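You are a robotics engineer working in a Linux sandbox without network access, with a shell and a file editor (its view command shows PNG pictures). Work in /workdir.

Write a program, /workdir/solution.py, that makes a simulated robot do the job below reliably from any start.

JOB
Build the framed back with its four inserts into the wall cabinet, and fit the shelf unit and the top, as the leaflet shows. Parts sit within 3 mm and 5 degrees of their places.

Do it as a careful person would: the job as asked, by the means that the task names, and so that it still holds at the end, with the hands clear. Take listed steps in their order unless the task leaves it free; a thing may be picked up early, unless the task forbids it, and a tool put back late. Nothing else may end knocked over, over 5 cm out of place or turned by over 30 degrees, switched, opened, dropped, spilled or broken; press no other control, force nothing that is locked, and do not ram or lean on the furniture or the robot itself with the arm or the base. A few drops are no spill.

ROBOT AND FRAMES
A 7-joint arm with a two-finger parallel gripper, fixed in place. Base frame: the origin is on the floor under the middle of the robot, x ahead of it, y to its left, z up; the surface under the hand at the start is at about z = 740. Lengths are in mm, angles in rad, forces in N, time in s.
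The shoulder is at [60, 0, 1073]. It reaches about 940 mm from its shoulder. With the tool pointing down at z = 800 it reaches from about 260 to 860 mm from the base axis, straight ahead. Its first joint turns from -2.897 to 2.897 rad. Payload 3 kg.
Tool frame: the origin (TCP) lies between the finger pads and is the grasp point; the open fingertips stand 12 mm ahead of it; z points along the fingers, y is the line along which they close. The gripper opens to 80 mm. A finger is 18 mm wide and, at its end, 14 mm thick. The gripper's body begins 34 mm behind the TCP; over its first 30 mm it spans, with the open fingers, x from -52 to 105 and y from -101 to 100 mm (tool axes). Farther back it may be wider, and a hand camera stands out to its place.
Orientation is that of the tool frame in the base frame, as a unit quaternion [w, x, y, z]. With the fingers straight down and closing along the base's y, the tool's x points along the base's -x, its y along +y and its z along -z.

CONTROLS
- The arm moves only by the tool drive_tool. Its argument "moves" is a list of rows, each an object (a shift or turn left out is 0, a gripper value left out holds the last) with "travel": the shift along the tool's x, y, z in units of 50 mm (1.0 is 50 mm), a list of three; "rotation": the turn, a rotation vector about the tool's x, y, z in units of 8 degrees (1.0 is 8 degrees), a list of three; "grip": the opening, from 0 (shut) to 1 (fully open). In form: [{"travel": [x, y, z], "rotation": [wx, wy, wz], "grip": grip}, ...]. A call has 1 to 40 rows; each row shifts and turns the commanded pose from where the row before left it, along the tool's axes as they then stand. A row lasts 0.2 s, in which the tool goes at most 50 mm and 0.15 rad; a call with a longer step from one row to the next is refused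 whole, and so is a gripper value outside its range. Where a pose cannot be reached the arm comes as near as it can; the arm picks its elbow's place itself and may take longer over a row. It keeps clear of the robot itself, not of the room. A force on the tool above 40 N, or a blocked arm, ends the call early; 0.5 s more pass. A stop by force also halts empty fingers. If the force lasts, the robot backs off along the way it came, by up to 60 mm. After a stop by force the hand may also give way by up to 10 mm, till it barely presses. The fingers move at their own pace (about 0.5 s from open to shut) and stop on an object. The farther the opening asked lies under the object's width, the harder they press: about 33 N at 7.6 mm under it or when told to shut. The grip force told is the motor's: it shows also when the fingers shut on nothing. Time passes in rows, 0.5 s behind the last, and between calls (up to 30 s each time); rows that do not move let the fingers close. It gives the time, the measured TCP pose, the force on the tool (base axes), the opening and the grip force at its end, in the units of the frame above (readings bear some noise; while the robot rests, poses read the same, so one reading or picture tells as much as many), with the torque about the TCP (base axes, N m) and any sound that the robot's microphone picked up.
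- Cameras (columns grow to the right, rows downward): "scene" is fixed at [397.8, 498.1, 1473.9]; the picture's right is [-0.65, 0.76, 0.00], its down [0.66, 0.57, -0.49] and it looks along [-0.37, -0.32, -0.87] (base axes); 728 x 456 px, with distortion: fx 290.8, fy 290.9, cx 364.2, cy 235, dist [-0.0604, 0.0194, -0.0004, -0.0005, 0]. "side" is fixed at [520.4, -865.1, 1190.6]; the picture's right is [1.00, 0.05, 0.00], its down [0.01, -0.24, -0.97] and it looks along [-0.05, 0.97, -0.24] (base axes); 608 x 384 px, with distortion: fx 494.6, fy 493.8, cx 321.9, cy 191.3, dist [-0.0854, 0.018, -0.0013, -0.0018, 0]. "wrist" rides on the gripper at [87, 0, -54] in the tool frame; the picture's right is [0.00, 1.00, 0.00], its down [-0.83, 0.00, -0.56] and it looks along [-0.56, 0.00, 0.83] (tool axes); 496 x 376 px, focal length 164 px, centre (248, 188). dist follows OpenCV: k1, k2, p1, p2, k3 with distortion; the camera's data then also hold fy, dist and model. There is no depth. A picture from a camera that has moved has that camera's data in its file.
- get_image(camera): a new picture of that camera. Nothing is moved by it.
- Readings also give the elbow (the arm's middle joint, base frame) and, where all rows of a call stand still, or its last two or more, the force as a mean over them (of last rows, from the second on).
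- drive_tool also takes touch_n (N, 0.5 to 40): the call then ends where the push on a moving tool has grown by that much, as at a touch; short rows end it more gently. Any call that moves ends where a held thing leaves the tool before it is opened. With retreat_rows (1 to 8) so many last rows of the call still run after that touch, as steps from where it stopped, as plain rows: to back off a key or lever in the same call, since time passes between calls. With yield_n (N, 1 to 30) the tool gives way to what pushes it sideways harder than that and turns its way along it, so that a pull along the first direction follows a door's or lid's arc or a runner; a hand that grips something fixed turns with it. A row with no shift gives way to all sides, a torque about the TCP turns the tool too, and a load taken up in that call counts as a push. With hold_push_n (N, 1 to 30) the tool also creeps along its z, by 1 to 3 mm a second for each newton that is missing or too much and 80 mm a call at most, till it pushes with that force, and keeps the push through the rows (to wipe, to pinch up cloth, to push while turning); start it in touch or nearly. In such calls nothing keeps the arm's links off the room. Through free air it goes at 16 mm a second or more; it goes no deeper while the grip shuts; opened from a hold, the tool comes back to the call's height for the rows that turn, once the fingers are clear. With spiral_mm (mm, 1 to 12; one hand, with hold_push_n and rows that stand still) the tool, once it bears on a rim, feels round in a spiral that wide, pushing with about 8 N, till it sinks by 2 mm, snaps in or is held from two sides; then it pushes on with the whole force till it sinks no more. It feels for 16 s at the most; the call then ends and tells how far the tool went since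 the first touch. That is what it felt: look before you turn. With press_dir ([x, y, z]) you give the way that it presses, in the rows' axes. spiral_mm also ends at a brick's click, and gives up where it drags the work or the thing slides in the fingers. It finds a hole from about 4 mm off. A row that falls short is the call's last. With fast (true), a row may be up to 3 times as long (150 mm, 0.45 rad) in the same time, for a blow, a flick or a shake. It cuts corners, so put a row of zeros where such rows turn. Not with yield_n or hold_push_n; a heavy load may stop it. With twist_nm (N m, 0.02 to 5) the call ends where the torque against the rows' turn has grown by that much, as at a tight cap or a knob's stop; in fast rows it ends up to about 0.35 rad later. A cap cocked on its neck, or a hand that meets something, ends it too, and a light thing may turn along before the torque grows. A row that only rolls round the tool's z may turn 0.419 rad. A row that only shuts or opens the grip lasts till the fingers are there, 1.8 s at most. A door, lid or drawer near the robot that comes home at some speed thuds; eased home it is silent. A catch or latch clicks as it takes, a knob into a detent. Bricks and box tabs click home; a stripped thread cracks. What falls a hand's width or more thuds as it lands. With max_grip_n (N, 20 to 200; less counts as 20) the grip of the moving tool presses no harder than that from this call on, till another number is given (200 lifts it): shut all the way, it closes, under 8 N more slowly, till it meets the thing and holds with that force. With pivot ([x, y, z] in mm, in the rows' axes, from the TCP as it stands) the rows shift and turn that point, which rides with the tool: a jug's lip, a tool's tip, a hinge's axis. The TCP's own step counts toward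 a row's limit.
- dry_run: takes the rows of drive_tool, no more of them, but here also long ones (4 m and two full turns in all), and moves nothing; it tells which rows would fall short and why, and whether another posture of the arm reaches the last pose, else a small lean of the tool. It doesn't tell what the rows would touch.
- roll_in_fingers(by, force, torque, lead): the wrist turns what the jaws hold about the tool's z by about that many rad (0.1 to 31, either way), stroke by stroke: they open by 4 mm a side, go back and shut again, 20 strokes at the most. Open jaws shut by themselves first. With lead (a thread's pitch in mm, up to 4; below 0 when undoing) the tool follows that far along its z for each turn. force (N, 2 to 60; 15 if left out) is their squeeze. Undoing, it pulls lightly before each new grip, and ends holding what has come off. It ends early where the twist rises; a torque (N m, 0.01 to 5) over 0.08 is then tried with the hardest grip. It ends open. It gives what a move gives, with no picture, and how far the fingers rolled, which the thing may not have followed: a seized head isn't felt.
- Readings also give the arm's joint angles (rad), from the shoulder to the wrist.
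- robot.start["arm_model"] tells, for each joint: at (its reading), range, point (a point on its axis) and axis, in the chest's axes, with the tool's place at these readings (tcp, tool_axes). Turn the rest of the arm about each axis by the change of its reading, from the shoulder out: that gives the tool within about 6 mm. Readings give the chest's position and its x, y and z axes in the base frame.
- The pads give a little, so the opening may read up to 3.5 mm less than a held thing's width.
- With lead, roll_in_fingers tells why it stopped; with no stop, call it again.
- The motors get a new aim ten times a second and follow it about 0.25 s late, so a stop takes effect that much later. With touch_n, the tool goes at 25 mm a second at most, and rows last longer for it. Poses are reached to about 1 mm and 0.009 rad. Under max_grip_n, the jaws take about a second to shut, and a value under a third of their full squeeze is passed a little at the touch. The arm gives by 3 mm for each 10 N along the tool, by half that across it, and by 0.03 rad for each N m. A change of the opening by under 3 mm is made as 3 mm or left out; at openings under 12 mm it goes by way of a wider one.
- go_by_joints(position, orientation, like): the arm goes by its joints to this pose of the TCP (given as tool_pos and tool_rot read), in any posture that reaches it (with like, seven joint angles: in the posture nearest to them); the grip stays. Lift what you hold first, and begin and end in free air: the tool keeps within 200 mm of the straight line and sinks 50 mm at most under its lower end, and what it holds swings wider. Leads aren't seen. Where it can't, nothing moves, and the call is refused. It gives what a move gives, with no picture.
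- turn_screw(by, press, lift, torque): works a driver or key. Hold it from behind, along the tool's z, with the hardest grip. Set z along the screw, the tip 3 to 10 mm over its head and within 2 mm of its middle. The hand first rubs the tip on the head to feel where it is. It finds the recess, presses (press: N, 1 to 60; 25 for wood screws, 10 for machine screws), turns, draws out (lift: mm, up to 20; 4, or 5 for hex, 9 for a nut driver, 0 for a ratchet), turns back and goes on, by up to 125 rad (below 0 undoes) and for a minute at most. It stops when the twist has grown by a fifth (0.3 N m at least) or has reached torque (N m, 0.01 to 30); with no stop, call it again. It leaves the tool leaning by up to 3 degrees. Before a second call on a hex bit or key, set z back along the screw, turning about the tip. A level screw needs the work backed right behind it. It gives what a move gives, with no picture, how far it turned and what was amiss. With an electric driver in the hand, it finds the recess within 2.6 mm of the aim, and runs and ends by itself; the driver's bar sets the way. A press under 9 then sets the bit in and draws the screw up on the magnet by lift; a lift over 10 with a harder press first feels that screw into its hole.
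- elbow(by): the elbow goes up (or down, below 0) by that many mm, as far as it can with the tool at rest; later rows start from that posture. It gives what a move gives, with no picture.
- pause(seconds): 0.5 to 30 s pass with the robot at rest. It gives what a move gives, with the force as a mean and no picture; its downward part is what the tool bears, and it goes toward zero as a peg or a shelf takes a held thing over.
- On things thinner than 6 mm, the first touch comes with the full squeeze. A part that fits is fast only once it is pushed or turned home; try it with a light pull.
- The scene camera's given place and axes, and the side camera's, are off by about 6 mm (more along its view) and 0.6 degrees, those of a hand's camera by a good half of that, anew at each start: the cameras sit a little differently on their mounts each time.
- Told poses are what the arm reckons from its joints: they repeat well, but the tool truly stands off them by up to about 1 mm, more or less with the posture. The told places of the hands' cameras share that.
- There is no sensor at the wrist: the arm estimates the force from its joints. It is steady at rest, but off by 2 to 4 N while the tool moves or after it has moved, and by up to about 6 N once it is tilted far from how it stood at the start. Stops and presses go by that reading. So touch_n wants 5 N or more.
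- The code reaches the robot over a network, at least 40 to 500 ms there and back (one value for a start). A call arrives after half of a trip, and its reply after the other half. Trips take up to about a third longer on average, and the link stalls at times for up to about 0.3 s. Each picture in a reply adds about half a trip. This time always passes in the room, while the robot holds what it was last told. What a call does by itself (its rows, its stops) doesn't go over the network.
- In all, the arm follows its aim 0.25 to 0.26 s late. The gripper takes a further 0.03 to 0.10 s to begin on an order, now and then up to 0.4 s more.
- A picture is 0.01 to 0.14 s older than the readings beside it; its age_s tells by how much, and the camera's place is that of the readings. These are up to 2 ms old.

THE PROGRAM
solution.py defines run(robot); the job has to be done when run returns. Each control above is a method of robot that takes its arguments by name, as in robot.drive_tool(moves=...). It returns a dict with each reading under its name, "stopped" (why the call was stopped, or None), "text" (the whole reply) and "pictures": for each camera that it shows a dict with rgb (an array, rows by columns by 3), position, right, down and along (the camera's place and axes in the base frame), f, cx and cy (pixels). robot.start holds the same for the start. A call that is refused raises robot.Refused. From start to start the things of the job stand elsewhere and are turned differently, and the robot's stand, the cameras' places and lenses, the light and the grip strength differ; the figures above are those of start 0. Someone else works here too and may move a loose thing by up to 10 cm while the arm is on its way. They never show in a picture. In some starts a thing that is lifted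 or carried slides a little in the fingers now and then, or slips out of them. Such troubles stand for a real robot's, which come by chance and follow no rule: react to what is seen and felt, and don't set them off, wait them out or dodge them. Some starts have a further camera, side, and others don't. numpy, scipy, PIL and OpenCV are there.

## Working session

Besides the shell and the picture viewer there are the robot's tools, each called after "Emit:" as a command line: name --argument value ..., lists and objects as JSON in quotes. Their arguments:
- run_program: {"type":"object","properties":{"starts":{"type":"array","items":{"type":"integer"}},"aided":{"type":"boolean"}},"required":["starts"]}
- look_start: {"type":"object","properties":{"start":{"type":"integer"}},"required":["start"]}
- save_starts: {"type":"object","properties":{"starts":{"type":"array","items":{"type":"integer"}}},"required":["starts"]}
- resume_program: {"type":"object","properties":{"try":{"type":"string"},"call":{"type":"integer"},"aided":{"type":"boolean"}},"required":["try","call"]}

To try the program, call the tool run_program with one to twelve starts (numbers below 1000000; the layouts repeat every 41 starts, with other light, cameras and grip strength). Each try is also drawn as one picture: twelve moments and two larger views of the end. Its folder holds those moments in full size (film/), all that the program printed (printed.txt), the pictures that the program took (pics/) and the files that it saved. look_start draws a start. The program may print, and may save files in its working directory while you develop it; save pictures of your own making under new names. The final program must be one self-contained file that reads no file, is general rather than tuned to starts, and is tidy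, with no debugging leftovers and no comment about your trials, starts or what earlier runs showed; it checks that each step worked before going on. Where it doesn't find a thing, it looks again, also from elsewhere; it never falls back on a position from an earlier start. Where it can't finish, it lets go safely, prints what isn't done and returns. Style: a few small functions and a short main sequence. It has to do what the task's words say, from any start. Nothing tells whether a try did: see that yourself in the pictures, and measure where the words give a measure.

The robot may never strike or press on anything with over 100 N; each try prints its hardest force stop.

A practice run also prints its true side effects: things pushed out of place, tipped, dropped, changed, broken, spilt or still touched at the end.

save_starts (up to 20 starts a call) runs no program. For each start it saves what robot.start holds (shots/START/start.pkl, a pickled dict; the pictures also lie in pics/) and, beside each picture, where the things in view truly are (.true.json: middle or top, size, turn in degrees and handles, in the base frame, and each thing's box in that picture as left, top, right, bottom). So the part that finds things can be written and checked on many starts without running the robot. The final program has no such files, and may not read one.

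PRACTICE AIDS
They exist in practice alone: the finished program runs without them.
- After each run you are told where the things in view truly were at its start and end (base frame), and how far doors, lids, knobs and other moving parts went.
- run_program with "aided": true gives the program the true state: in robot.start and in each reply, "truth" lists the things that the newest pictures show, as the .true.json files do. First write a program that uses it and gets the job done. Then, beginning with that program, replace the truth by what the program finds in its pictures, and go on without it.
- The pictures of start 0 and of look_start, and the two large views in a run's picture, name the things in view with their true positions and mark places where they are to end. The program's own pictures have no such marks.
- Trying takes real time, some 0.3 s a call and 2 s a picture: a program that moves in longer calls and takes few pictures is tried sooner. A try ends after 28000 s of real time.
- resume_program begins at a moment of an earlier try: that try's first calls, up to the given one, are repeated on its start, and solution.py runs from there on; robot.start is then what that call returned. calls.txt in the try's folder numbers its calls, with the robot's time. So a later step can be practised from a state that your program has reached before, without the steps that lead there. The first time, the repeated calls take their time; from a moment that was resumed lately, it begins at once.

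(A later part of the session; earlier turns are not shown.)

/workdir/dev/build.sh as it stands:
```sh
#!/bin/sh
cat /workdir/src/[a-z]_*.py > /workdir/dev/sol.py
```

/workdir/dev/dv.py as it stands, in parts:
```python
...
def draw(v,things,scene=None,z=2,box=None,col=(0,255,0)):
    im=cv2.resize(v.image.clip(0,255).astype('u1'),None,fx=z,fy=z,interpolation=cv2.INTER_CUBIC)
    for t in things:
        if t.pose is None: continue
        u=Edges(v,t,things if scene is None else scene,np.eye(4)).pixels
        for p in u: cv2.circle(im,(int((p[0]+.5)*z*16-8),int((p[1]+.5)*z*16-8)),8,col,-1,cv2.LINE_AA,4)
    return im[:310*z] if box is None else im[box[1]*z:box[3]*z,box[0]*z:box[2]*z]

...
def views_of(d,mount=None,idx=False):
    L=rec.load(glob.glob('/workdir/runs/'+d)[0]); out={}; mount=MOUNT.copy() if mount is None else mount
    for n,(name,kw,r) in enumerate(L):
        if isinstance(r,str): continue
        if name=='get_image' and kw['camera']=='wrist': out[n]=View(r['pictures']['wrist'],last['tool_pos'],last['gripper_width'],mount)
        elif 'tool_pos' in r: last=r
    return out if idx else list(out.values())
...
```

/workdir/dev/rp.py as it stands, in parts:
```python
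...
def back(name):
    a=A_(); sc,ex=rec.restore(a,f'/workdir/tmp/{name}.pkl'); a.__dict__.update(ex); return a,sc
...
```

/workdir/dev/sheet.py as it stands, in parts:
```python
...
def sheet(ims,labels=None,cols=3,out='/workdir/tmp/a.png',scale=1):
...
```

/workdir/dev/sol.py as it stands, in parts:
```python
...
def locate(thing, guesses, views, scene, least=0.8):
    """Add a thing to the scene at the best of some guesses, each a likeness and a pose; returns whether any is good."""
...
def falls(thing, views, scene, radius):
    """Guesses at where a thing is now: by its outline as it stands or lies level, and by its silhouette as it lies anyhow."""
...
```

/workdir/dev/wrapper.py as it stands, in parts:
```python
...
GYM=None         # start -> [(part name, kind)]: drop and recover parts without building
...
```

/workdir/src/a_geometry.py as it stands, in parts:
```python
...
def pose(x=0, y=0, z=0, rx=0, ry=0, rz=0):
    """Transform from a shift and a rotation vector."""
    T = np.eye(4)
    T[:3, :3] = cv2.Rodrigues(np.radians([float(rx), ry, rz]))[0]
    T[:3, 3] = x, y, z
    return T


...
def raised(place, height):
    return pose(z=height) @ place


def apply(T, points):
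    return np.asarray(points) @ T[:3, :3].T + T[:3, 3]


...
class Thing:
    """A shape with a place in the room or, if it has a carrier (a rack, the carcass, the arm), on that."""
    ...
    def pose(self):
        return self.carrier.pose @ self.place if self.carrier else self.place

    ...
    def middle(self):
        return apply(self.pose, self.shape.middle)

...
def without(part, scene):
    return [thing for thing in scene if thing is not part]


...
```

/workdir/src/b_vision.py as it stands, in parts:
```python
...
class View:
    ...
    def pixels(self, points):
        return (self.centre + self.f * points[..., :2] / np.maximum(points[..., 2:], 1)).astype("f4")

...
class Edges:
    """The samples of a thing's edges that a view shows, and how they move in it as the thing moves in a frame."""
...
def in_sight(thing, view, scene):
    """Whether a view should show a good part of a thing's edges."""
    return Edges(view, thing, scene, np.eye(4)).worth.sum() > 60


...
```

```bash
cd /workdir/dev && ./build.sh && cat t64.py sheet.py t73.py top.py && cat > t79.py <<'EOF'
"""silhouette search on the GYM cases"""
from rp import *
def one(name,show=False):
    a,sc=back(name); part=sc[-1]; vs=views_of(a.run,a.mount,True); views=[vs[i] for i in a.ids[:3]]
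    t=time.time(); G=falls(part,views,sc,220); t1=time.time()-t
    with contextlib.redirect_stdout(io.StringIO()) as f: ok=locate(part,G,views,sc,1.05)
    print(name,part.name,ok,part.middle.round(),part.pose[2,:3].round(2),'%.1f %.1f s'%(t1,time.time()-t-t1))
    L=sorted(f.getvalue().split('\n')[:-1],key=lambda l:-float(l.split('[')[0].split()[-1]))
    for l in L[:3]: print('     ',l)
    return views,part,sc,G
if __name__=='__main__':
    for n in sys.argv[1:]: one('case_'+n)
EOF
python3 t79.py 031_start0_0 031_start0_1 031_start0_2 031_start0_3
```

```text
from rp import *
ims=[];lab=[]
for f in sys.argv[2:]:
    a,sc=back('case_'+f); vs=views_of(a.run,a.mount,True); part=sc[-1]; home=Thing(part.shape,part.place,part.carrier)
    if f=='028_start194_1': a.ids=[63,66,69]; part.place=raised(pose(466,361),BENCH)
    views=[vs[i] for i in a.ids[:3]]; t0=time.time(); o=io.StringIO()
    with contextlib.redirect_stdout(o): ok=locate(part,falls(part,home,views,220),views,sc,0.5)
    L=[]; c=''
    for l in o.getvalue().strip().split('\n'):
        if 'crack' in l: c=l
        else: L.append(l+c); c=''
    pass; key=lambda l:-float(l.split('[')[0].split()[-1]); L.sort(key=key)
    print(f,ok,'%.0fs'%(time.time()-t0),len(L)); print('\n'.join(L[:4]))
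    m=lambda l:np.array(l.split('[')[1].split(']')[0].split(),float); far=[l for l in L if norm(m(l)-m(L[0]))>25]; print('  other',far[:1])
    v=max([vs[i] for i in a.ids],key=lambda v:Edges(v,part,sc,np.eye(4)).worth.sum()); u=v.pixels(apply(inv(v.camera),part.middle)).astype(int); x,y=np.clip(u-(100,75),0,(296,226))
    ims.append(draw(v,[part],sc,z=3,box=(x,y,x+200,y+150))); lab.append(f)
pickle.dump((ims,lab),open(f'/workdir/tmp/o{sys.argv[1]}.pkl','wb'))
import sys,pickle,numpy as np
from PIL import Image,ImageDraw
def sheet(ims,labels=None,cols=3,out='/workdir/tmp/a.png',scale=1):
    ims=[Image.fromarray(i) if isinstance(i,np.ndarray) else i for i in ims]
    if scale!=1: ims=[i.resize((int(i.width*scale),int(i.height*scale)),Image.BICUBIC) for i in ims]
    W=max(i.width for i in ims);H=max(i.height for i in ims)
    o=Image.new('RGB',(W*min(cols,len(ims)),H*((len(ims)+cols-1)//cols)))
    for k,i in enumerate(ims):
        o.paste(i,(k%cols*W,k//cols*H))
        if labels: ImageDraw.Draw(o).text((k%cols*W+3,k//cols*H+3),str(labels[k]),fill=(255,255,0),font_size=16)
    o.save(out)
def V(run,i,st='*'):
    import glob
    return pickle.load(open(glob.glob(f'/workdir/runs/{run:03d}_start{st}/v{i:03d}.pkl')[0],'rb'))
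if __name__=='__main__':
    run=int(sys.argv[1]); ids=[int(x) for x in sys.argv[4:]]
    sheet([V(run,i)['rgb'][:310] for i in ids],ids,int(sys.argv[2]),scale=float(sys.argv[3]))
from rp import *
def after_drop(run,step):
    ids=[];on=False;s=None
    for l in open(f'/workdir/runs/{run}/log.txt'):
        if l.startswith('STEP'): s=int(l.split()[1]); on=False
        if l.startswith('! dropped') and s==step: on=True; ids=[]
        if on and l.strip().endswith('picture'): ids.append(int(l.split()[0][1:]))
    return ids
if __name__=='__main__':
  ims=[];lab=[]
  for run,step in (('031_start0',0),('031_start0',3),('031_start3',3),('031_start5',0),('031_start2',2),('031_start1',2)):
    a,sc=state(run); vs=views_of(run,a.mount,True); ids=after_drop(run,step)
    for i in ids[:3]: ims.append(vs[i].image.clip(0,255).astype('u1')[:300]); lab.append(f'{run[4:]} {step} #{i}')
  sheet([cv2.resize(i,None,fx=1.25,fy=1.25) for i in ims],lab,3)
from t14 import *
def plan_view(scene,hands=(),s=0.5):
    im=np.full((int(1250*s),int(1100*s),3),40,'u1')
    px=lambda P:np.c_[(P[:,0]+100)*s,(1000-P[:,1])*s].round().astype('i4')
    B=[(apply(t.pose,list(itertools.product(*b))),t) for t in scene for b in t.shape.hull]
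    for C,t in sorted(B,key=lambda c:c[0][:,2].max()):
        h=C[:,2].max()-BENCH; cv2.fillConvexPoly(im,cv2.convexHull(px(C)),(int(90+min(h,200)*.8),int(160-min(h,200)*.5),70))
    for T,op in hands:
        for b in hand(op).hull: cv2.polylines(im,[cv2.convexHull(px(apply(T,list(itertools.product(*b)))))],True,(120,200,255))
    cv2.circle(im,tuple(px(SHOULDER[None])[0]),int(796*s),(255,255,255)); cv2.circle(im,tuple(px(SHOULDER[None])[0]),5,(255,255,255))
    return im
if __name__=='__main__':
    S=list(map(int,sys.argv[1:])); sheet([plan_view(scene_of(s),s=.42) for s in S],S,4)
case_031_start0_0 insert True [513. 235. 753.] [-0.18  0.98  0.08] 1.3 2.7 sTraceback (most recent call last):
  File "/workdir/dev/t79.py", line 12, in <module>
    for n in sys.argv[1:]: one('case_'+n)
                           ~~~^^^^^^^^^^^
  File "/workdir/dev/t79.py", line 8, in one
    L=sorted(f.getvalue().split('\n')[:-1],key=lambda l:-float(l.split('[')[0].split()[-1]))
  File "/workdir/dev/t79.py", line 8, in <lambda>
    L=sorted(f.getvalue().split('\n')[:-1],key=lambda l:-float(l.split('[')[0].split()[-1]))
                                                         ~~~~~^^^^^^^^^^^^^^^^^^^^^^^^^^^^^
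ValueError: could not convert string to float: 'crack'
```

```bash
cd /workdir/dev && cat > t79.py <<'EOF'
"""silhouette search on the GYM cases"""
from rp import *
def one(name):
    a,sc=back(name); part=sc[-1]; vs=views_of(a.run,a.mount,True)
    if name=='case_028_start194_1': a.ids=[63,66,69]; part.place=raised(pose(466,361),BENCH)
    views=[vs[i] for i in a.ids[:3]]
    t=time.time(); G=falls(part,views,sc,220); t1=time.time()-t
    with contextlib.redirect_stdout(io.StringIO()) as f: ok=locate(part,G,views,sc,0.5)
    print(name,part.name,ok,part.middle.round(),part.pose[2,:3].round(2),'%.1f %.1f s'%(t1,time.time()-t-t1))
    L=sorted([l for l in f.getvalue().split('\n')[:-1] if 'crack' not in l],key=lambda l:-float(l.split('[')[0].split()[-1]))
    m=lambda l:np.array(l.split('[')[1].split(']')[0].split(),float)
    for l in L[:2]+[l for l in L if norm(m(l)-m(L[0]))>25][:1]: print('     ',l)
    v=max([vs[i] for i in a.ids[:7]],key=lambda v:Edges(v,part,sc,np.eye(4)).worth.sum()); u=v.pixels(apply(inv(v.camera),part.middle)).astype(int); x,y=np.clip(u-(100,75),0,(296,160))
    return cv2.resize(draw(v,[part],sc,z=3,box=(x,y,x+200,y+150)),None,fx=.65,fy=.65,interpolation=cv2.INTER_AREA)
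if __name__=='__main__':
    N=sorted(os.path.basename(f)[:-4] for f in glob.glob('/workdir/tmp/case_'+sys.argv[2]+'.pkl'))
    sheet([one(n) for n in N],[n[5:] for n in N],4,out=f'/workdir/tmp/{sys.argv[1]}.png')
EOF
(python3 t79.py a '031_start[012]*' > ../tmp/o1.txt 2>&1 &  python3 t79.py b '031_start[345]*' > ../tmp/o2.txt 2>&1; wait); cat ../tmp/o1.txt ../tmp/o2.txt
```

```text
case_031_start0_0 insert True [513. 235. 753.] [-0.18  0.98  0.08] 1.5 2.6 s
          insert 4 0.59 1.18 [513. 235. 753.] [-0.18  0.98  0.08]
          insert 4 0.59 1.18 [513. 235. 753.] [-0.18  0.98  0.08]
case_031_start0_1 muntin True [170. 454. 747.] [-0.09 -0.99 -0.06] 1.4 2.1 s
          muntin 5 0.62 1.49 [170. 454. 747.] [-0.09 -0.99 -0.06]
          muntin 5 0.62 1.48 [170. 454. 747.] [-0.1  -0.99 -0.05]
case_031_start0_2 middle rail True [283. 446. 754.] [-0. -0.  1.] 1.8 1.1 s
          middle rail 0 0.57 1.38 [283. 446. 754.] [-0. -0.  1.]
          middle rail 1 0.58 0.74 [280. 445. 772.] [-0.01 -0.12 -0.99]
case_031_start0_3 stile True [389. 708. 751.] [-0.42 -0.91 -0.01] 1.4 12.0 s
          stile 4 0.23 0.95 [389. 708. 751.] [-0.42 -0.91 -0.01]
          stile 4 0.15 0.8 [270. 385. 765.] [0.09 1.   0.01]
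          stile 4 0.15 0.8 [270. 385. 765.] [0.09 1.   0.01]
case_031_start1_0 muntin True [-73. 573. 754.] [-1.   -0.05  0.06] 1.4 2.0 s
          muntin 2 0.42 0.96 [-73. 573. 754.] [-1.   -0.05  0.06]
          muntin 5 0.38 0.95 [ 81. 410. 746.] [-0.07 -1.    0.05]
          muntin 5 0.38 0.95 [ 81. 410. 746.] [-0.07 -1.    0.05]
case_031_start1_1 insert True [586. 249. 753.] [ 0.05  0.97 -0.23] 1.2 0.2 s
          insert 4 0.68 1.64 [586. 249. 753.] [ 0.05  0.97 -0.23]
case_031_start1_2 stile True [170. 761. 746.] [-0.01  1.   -0.01] 1.5 0.8 s
          stile 4 0.66 1.57 [170. 761. 746.] [-0.01  1.   -0.01]
          stile 4 0.66 1.33 [170. 760. 752.] [0.52 0.86 0.01]
case_031_start1_3 top rail True [211. 635. 783.] [0.   0.23 0.97] 1.5 11.6 s
          top rail 1 0.43 1.1 [211. 635. 783.] [0.   0.23 0.97]
          top rail 1 0.45 1.09 [125. 554. 755.] [-0.  0. -1.]
          top rail 1 0.45 1.09 [125. 554. 755.] [-0.  0. -1.]
case_031_start2_0 middle rail True [406. 538. 748.] [ 0.   -1.   -0.07] 1.7 6.3 s
          middle rail 5 0.65 1.12 [406. 538. 748.] [ 0.   -1.   -0.07]
          middle rail 5 0.64 1.11 [406. 538. 748.] [ 0.   -1.   -0.05]
          middle rail 4 0.58 0.93 [385. 517. 748.] [0.01 1.   0.08]
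case_031_start2_1 insert True [750. 254. 786.] [-0.13  0.   -0.99] 1.1 2.1 s
          insert 1 0.67 1.47 [750. 254. 786.] [-0.13  0.   -0.99]
          insert 1 0.65 1.44 [750. 254. 786.] [-0.13  0.   -0.99]
case_031_start2_2 shelf unit True [871. 290. 795.] [ 0.03  0.   -1.  ] 1.1 8.9 s
          shelf unit 1 0.47 0.92 [871. 290. 795.] [ 0.03  0.   -1.  ]
          shelf unit 1 0.49 0.88 [899. 297. 796.] [-0.12 -0.7  -0.71]
          shelf unit 1 0.49 0.88 [899. 297. 796.] [-0.12 -0.7  -0.71]
case_031_start3_0 insert True [685. 155. 751.] [0.08 0.98 0.19] 1.4 0.2 s
          insert 4 0.68 1.64 [685. 155. 751.] [0.08 0.98 0.19]
case_031_start3_2 middle rail True [346. 457. 753.] [-0.  0.  1.] 1.8 0.2 s
          middle rail 0 0.52 1.47 [346. 457. 753.] [-0.  0.  1.]
case_031_start3_3 stile True [517. 633. 746.] [ 0.2  -0.98 -0.01] 1.5 7.8 s
          stile 4 0.16 1.04 [517. 633. 746.] [ 0.2  -0.98 -0.01]
          stile 2 0.41 1.01 [127. 403. 773.] [ 0.97  0.25 -0.01]
          stile 2 0.41 1.01 [127. 403. 773.] [ 0.97  0.25 -0.01]
case_031_start4_0 muntin True [238. 492. 748.] [0.1  0.99 0.01] 1.3 0.6 s
          muntin 4 0.68 1.58 [238. 492. 748.] [0.1  0.99 0.01]
          muntin 5 0.68 1.56 [238. 492. 748.] [-0.08 -1.    0.02]
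case_031_start4_1 insert True [465. 548. 751.] [-0.06  0.99 -0.15] 1.1 2.5 s
          insert 4 0.67 1.55 [465. 548. 751.] [-0.06  0.99 -0.15]
          insert 4 0.67 1.55 [465. 548. 751.] [-0.06  0.99 -0.15]
case_031_start4_2 stile True [231. 713. 776.] [-0.07 -1.   -0.04] 1.4 5.5 s
          stile 4 0.43 1.28 [231. 713. 776.] [-0.07 -1.   -0.04]
          stile 5 0.43 1.22 [236. 704. 775.] [-0.05 -1.   -0.05]
          stile 4 0.41 0.41 [257. 669. 775.] [-0.01 -1.    0.01]
case_031_start4_3 top rail True [217. 712. 756.] [0.01 0.01 1.  ] 1.5 0.8 s
          top rail 1 0.6 1.57 [217. 712. 756.] [0.01 0.01 1.  ]
          top rail 1 0.6 0.84 [217. 712. 756.] [ 0.   -0.01 -1.  ]
case_031_start5_0 middle rail True [226. 552. 746.] [-0.   -1.   -0.01] 1.8 7.5 s
          middle rail 5 0.46 0.91 [226. 552. 746.] [-0.   -1.   -0.01]
          middle rail 5 0.46 0.89 [226. 552. 746.] [-0.   -1.   -0.02]
          middle rail 0 0.11 0.73 [273. 767. 754.] [ 0. -0.  1.]
case_031_start5_1 insert True [520. 207. 783.] [-0.09  0.16 -0.98] 1.2 0.2 s
          insert 1 0.65 1.51 [520. 207. 783.] [-0.09  0.16 -0.98]
case_031_start5_2 shelf unit True [683. 165. 786.] [0. 0. 1.] 1.2 8.2 s
          shelf unit 0 0.4 0.83 [683. 165. 786.] [0. 0. 1.]
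          shelf unit 1 0.51 0.51 [690. 160. 776.] [-0.18  0.01 -0.98]
          shelf unit 3 0.51 0.51 [663. 177. 819.] [ 0.98 -0.16  0.12]
case_031_start5_3 insert True [598. 261. 751.] [0.16 0.99 0.  ] 1.2 0.2 s
          insert 4 0.68 1.65 [598. 261. 751.] [0.16 0.99 0.  ]
```

View /workdir/tmp/a.png

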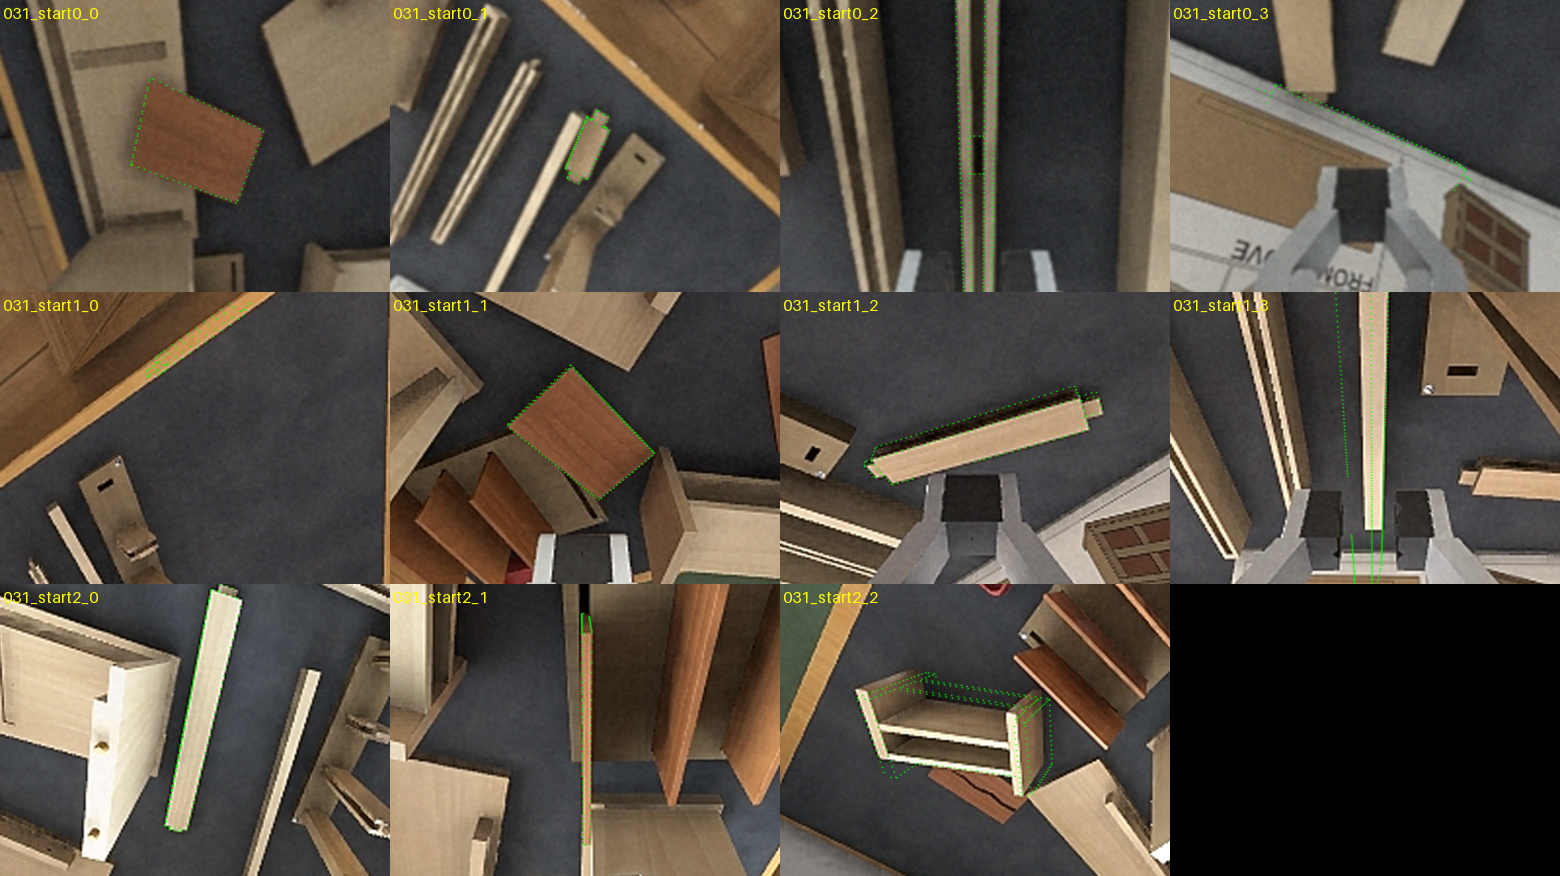

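View /workdir/tmp/b.png

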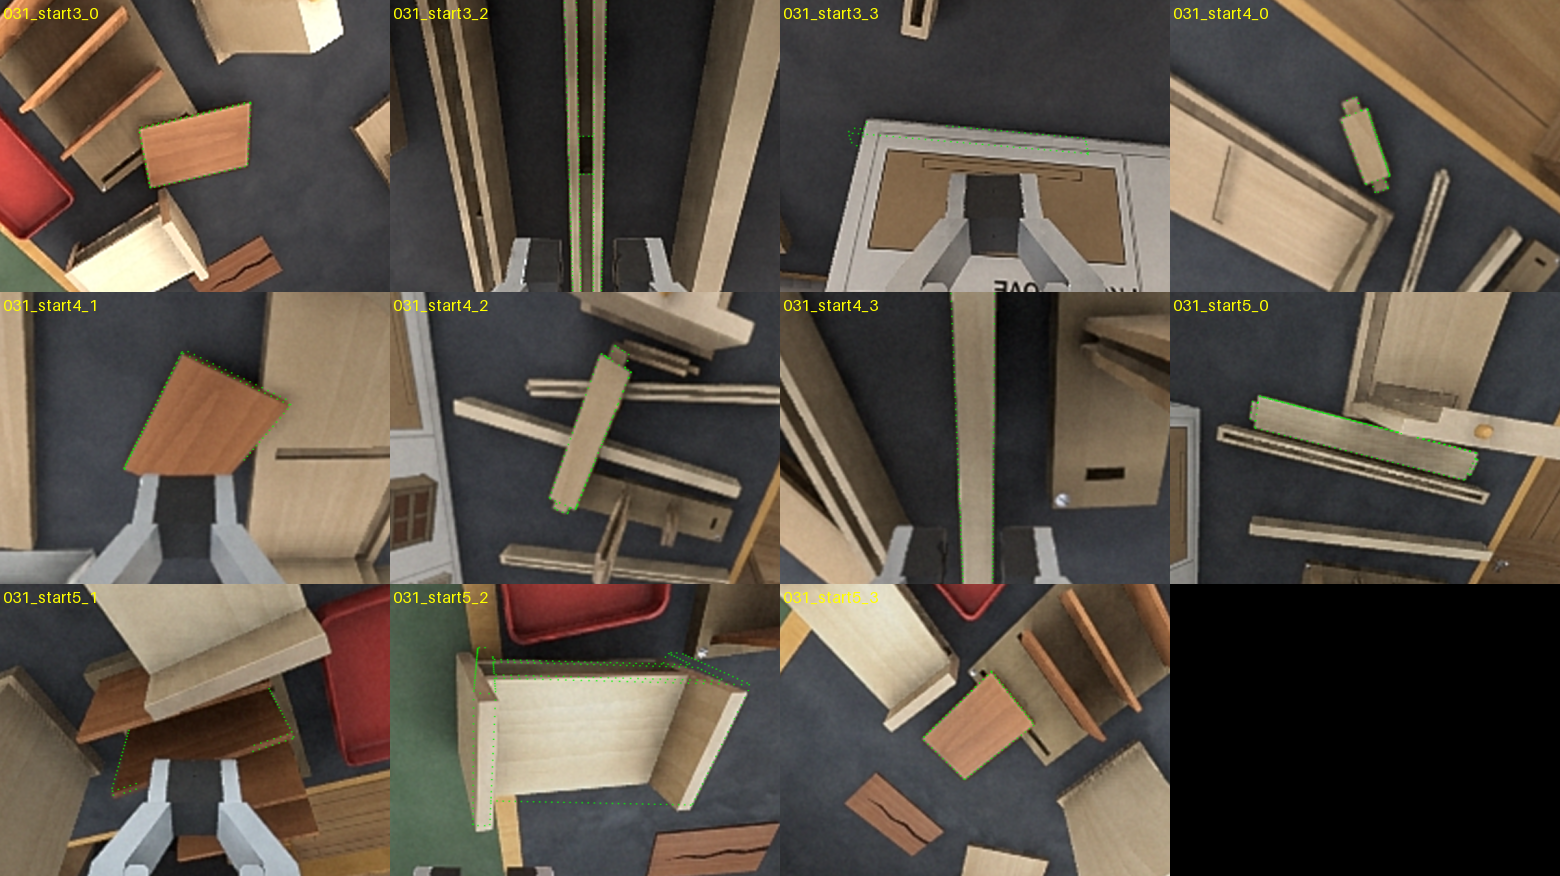

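```bash
cd /workdir && for r in runs/02[5-9]* runs/030*; do echo "$(basename $r): $(grep -c '^STEP' $r/log.txt) $(grep -E '^(! end|! stopped|Not done|Traceback|! dropped|! practice)' $r/log.txt | cut -c1-70 | tr '\n' ';')"; done; cat dev/fall.py dev/t74.py dev/t75.py
```

```text
025_start127: 5 ! dropped insert at [622.51 309.84 866.92] home [623.46 309.5  777.01];Not done, as the insert is not found. Still to fit: insert, insert, mi;! end;
025_start153: 8 Not done, as the place is out of reach. Still to fit: shelf unit, munt;! end;
025_start48: 7 Not done, as the place is out of reach. Still to fit: middle rail, she;! end;
025_start68: 13 ! end;
025_start69: 7 Not done, as the middle rail does not go in. Still to fit: middle rail;! end;
025_start74: 7 Not done, as the middle rail does not go in. Still to fit: middle rail;! end;
026_start69: 0 
027_start69: 0 
028_start110: 13 ! end;
028_start115: 13 ! end;
028_start194: 1 ! dropped bottom rail at [ 465.96  361.37 1125.04] home [349.64 474.22;Not done, as the bottom rail is not found. Still to fit: bottom rail, ;! end;
028_start52: 7 Not done, as the middle rail cannot be picked up. Still to fit: middle;! end;
028_start54: 3 ! dropped stile at [331.2  616.21 918.71] home [332.12 616.32 828.63];Not done, as the stile is not found. Still to fit: stile, muntin, inse;! end;
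028_start55: 13 ! end;
028_start64: 6 ! dropped insert at [588.26 132.42 866.53] home [587.97 133.02 776.93];Not done, as the insert is not found. Still to fit: insert, middle rai;! end;
028_start65: 13 ! end;
028_start70: 13 ! end;
028_start72: 13 ! end;
028_start77: 7 Not done, as the middle rail does not go in. Still to fit: middle rail;! end;
028_start91: 13 ! end;
029_start54: 1 ! stopped;
030_start0: 1 ! practice drop low;! dropped bottom rail at [325.96 427.   822.98] home [329.32 429.73 75;Not done, as the arm finds no free way. Still to fit: bottom rail, sti;! end;
030_start1: 7 ! practice drop swing;! dropped bottom rail at [288.73 472.4  974.9 ] home [285.96 547.17 75;! practice drop low;! dropped insert at [594.64 195.78 863.07] home [588.55 202.95 776.92];! stopped;
030_start127: 7 ! stopped;
030_start16: 5 ! practice drop low;! dropped insert at [553.79 236.23 850.48] home [553.03 239.04 779.02];Not done, as the insert is not found. Still to fit: insert, insert, mi;! end;
030_start17: 3 ! practice drop low;! dropped stile at [232.28 574.53 890.83] home [225.21 581.58 828.49];Not done, as the stile cannot be picked up. Still to fit: stile, munti;! end;
030_start194: 7 ! dropped shelf unit at [817.21 250.32 803.66] home [815.89 250.29 787;! stopped;
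030_start3: 6 ! dropped bottom rail at [385.95 439.16 843.74] home [385.96 438.67 75;! practice drop swing;! dropped stile at [ 275.54  520.02 1047.11] home [263.28 548.64 827.1;! dropped middle rail at [351.5  461.94 882.69] home [350.57 462.38 75;! practice drop low;! dropped insert at [664.2   56.21 851.02] home [658.87  62.46 775.68];Not done, as the insert is not found. Still to fit: insert, middle rai;! end;
030_start35: 13 Not done, as the carcass is not found. Still to fit: top.;! end;
030_start52: 7 ! stopped;
030_start64: 7 ! dropped bottom rail at [ 509.14  408.54 1001.  ] home [629.34 529.06;! stopped;
030_start77: 7 ! stopped;
"""Synthetic falls: scenes at each step, and crude resting poses."""
from top import *
def clone(sc):
    new=[Thing(t.shape,t.place.copy()) for t in sc]
    for a,b in zip(sc,new): b.carrier=new[sc.index(a.carrier)] if a.carrier else None
    return new
def stages(st):
    import t14; t14.out=''; sol.shift=t14.fake_shift
    scene=scene_of(st); out=[]
    with contextlib.redirect_stdout(io.StringIO()):
      for sh,seats in FRAME+FILLING:
        for _ in seats:
            fr=open_seats(sh,seats,scene)
            if len(riders(scene[0],scene))==3: make_room(None,FILLING,scene)
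            part,h=choose_part(sh,fr,scene); o=without(part,scene); seat=fr[0]
            if not h and not part.carrier and (p:=choose_shift(part,fr,scene,scene)): t14.fake_shift(None,p,scene); part,h=choose_part(sh,fr,scene)
            h=h or choose_hold(part,fr,o,28)
            if h: seat=h.seat
            out.append(([(t.name,t.place.copy(),scene.index(t.carrier) if t.carrier else None) for t in scene],scene.index(part),seat.middle))
            part.carrier,part.place=scene[0],seat.place
    return out
def load_stage(st,k):
    S,i,goal=pickle.load(open(f'/workdir/tmp/stages{st}.pkl','rb'))[k]
    sc=[Thing(SH[n],T) for n,T,c in S]
    for t,(n,T,c) in zip(sc,S): t.carrier=None if c is None else sc[c]
    return sc,sc[i],goal
def heightmap(sc):
    H=np.zeros((1500,1400),'f4')
    B=[apply(t.pose,list(itertools.product(*b))) for t in sc for b in t.shape.hull]
    for C in sorted(B,key=lambda C:C[:,2].max()): cv2.fillConvexPoly(H,cv2.convexHull((C[:,:2]+(200,300)).round().astype('i4')),float(C[:,2].max()-BENCH))
    return H
def settle(shape,xy,yaw,H,flip):
    flat=pose(rz=90*(shape in POSTS))@LIES[4+flip]; P=np.concatenate([np.stack(np.meshgrid(*[np.linspace(a,b,int((b-a)/4)+2) for a,b in box]),-1).reshape(-1,3) for box in shape.hull])-shape.middle
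    def h(p,r):
        R=pose(rz=yaw)@pose(ry=p)@pose(rx=r)@flat; Q=apply(R,P); u=(Q[:,:2]+xy+(200,300)).round().astype(int)
        return (H[u[:,1].clip(0,1499),u[:,0].clip(0,1399)]-Q[:,2]).max(),R
    p=r=0
    for s in (6,3,1,.3):
        while True:
            c=min(((h(p+a*s,r+b*s)[0],abs(a)+abs(b),p+a*s,r+b*s) for a in(-1,0,1) for b in(-1,0,1)))
            if c[1]==0: break
            p,r=c[2:]
    z,R=h(p,r); return (pose(*xy,BENCH+z+.2)@R@pose(*-shape.middle)) if z<45 and abs(p)<35 and abs(r)<60 else None
LAST={1:2,2:2,3:8,4:10,5:10}
def cases(st,k,n,seed=0):
    dice=np.random.default_rng(st*100+k+seed*10000); sc,part,goal=load_stage(st,k); H=heightmap(without(part,sc)); out=[]
    while len(out)<n:
        c=part.middle[:2]+(goal[:2]-part.middle[:2])*(dice.uniform(0,.6) if dice.random()<.35 else 0); a=dice.uniform(0,360)
        if part.shape in RAILS: xy=c+dice.normal(size=2)*25; a=pp(part.pose)[5]+dice.normal()*25
        else: xy=c+pose(rz=a)[:2,0]*dice.uniform(20,part.shape.radius*1.9); a+=dice.normal()*25
        T=settle(part.shape,xy,a,H,dice.integers(2))
        if T is not None and on_bench(Thing(part.shape,T),sc): out.append(T)
    return out
def case_scene(st,k,T):
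    sc,part,_=load_stage(st,LAST.get(k,k)); part.place,part.carrier=T,None
    sh,pl=next(s for s in (FRAME+FILLING)[::1 if LAST.get(k,k)<8 else -1] if s[0] is part.shape)
    return sc,part,open_seats(sh,pl,sc)
LAYOUTS=sorted(int(f.split('scene')[-1][:-4]) for f in glob.glob('/workdir/tmp/scene*.pkl'))
if __name__=='__main__':
    for st in LAYOUTS[int(sys.argv[1])::2]:
        pickle.dump(stages(st),open(f'/workdir/tmp/stages{st}.pkl','wb'))
        pickle.dump({k:cases(st,k,2) for k in (0,1,2,3,4,6)},open(f'/workdir/tmp/falls{st}.pkl','wb'))
from fall import *
res={}
for st in LAYOUTS[int(sys.argv[1])::2]:
    for k,Ts in pickle.load(open(f'/workdir/tmp/falls{st}.pkl','rb')).items():
        if str(k) not in sys.argv[2]: continue
        for i,T in enumerate(Ts[:int(sys.argv[3])]):
            sc,part,seats=case_scene(st,k,T); o=without(part,sc); t0=time.time()
            if min(gap(part,t) for t in o)<-1: continue
            r='hold' if choose_hold(part,seats,o,15) else ('shift' if p[0] is part else 'other') if (p:=choose_shift(part,seats,sc,sc)) else 'hold28' if choose_hold(part,seats,o,28) else 'NOSPOT' if any(take(part,g,w,o,28) for c,g,w in grasps(part.shape,lie(T))) else 'NOGRIP'
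            res[st,k,i]=r,time.time()-t0
            pickle.dump(res,open(f'/workdir/tmp/res{sys.argv[1]}.pkl','wb'))
from fall import *
res={**pickle.load(open('/workdir/tmp/res0.pkl','rb')),**pickle.load(open('/workdir/tmp/res1.pkl','rb'))}
if __name__=='__main__':
  for k in sorted({k for _,k,_ in res}):
    R=[v for key,v in res.items() if key[1]==k]; print(k,dict(collections.Counter(r for r,t in R)),'%.0fs max %.0f'%(np.mean([t for r,t in R]),max(t for r,t in R)))
```

```bash
cd /workdir/dev && cat > t80.py <<'EOF'
from rp import *
for f in sorted(glob.glob('/workdir/tmp/case_*.pkl')):
    name=os.path.basename(f)[:-4]
    a,sc=back(name); part=sc[-1]; vs=views_of(a.run,a.mount,True)
    if name=='case_028_start194_1': a.ids=[63,66,69]
    views=[vs[i] for i in a.ids[:3]]; o=without(part,sc); s=''
    for t in o:
        if t.shape in (CARCASS,TOP,SHELF,*RAILS,*FLAT) and (n:=sum(in_sight(t,v,o) for v in views)):
            tw=Thing(t.shape,t.pose); sc1=fit(tw,views,without(t,o),(1.5,1.5,.7,.15,.15,.5))
            s+=' %s%s:%d:%.2f'%(t.name[:3],'*' if t.carrier else '',n,sc1)
    print(name[5:],s)
EOF
python3 t80.py
```

```text
025_start127_1  car:2:0.66 she:3:0.89 top:1:0.89
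028_start194_1  car:3:0.81 top:2:0.92 sti*:1:0.91 top:3:0.99
028_start54_1  car:2:0.67 top:2:0.97
028_start64_1  car:3:0.73 she:2:0.90 top:1:0.84
030_start0_1  car:3:0.79 top:3:0.83 she:1:0.77 sti*:1:0.79 top:3:0.93
030_start16_1  car:2:0.71 top:2:0.82 she:2:0.84
030_start17_1  car:2:0.74 top:1:0.82 mid:1:0.89 top:3:0.88
030_start1_1  car:3:0.84 top:2:0.94 sti*:1:0.93 top:3:0.99
030_start1_2  car:3:0.83 top:2:0.94 she:3:0.84
030_start3_2  car:3:0.80 top:1:0.94 she:3:0.90
030_start64_1  car:3:0.78 top:3:0.95 she:1:0.82 top:1:0.93
031_start0_0  car:3:0.80 top:2:0.92 she:2:0.79
031_start0_1  car:2:0.75 top:1:0.72 sti*:1:0.69 bot:1:0.93 top:2:0.87
031_start0_2  car:3:0.70 top:2:0.84 she:1:0.76 bot:1:0.87 top:3:0.91
031_start0_3  car:2:0.60 top:1:0.75 bot:2:0.89 top:1:0.17
031_start1_0  car:3:0.79 top:1:0.86 mid:1:0.92 top:3:0.99
031_start1_1  car:3:0.83 top:2:0.94 she:3:0.85
031_start1_2  car:2:0.69 top:2:0.79 bot:3:0.99 top:3:0.99
031_start1_3  car:2:0.79 top:1:0.84 bot:3:0.98
031_start2_0  car:3:0.80 top:2:0.95 bot:3:0.96 top:3:0.99
031_start2_1  car:3:0.85 top:2:0.94 she:2:0.93
031_start2_2  car:3:0.87 top:3:0.95
031_start3_0  car:2:0.84 top:1:0.92 she:3:0.91
031_start3_2  car:3:0.75 top:2:0.93 bot:1:0.96 top:3:0.98
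031_start3_3  car:3:0.79 top:2:0.93 bot:1:0.95 top:3:0.98
031_start4_0  car:3:0.84 top:1:0.89 bot:1:0.95 top:2:0.96
031_start4_1  car:3:0.83 top:2:0.90 she:1:0.87
031_start4_2  car:3:0.46 top:1:0.83 bot:2:0.98 top:1:0.85 mun:1:0.17
031_start4_3  car:3:0.82 top:1:0.86 bot:2:0.97 mun:1:0.18 sti:1:0.92
031_start5_0  car:3:0.87 top:2:0.92 sti*:1:0.93 top:3:0.99
031_start5_1  car:3:0.70 top:1:0.94 she:2:0.84
031_start5_2  car:3:0.82 top:3:0.95
031_start5_3  car:3:0.76 top:1:0.94 she:3:0.48
```

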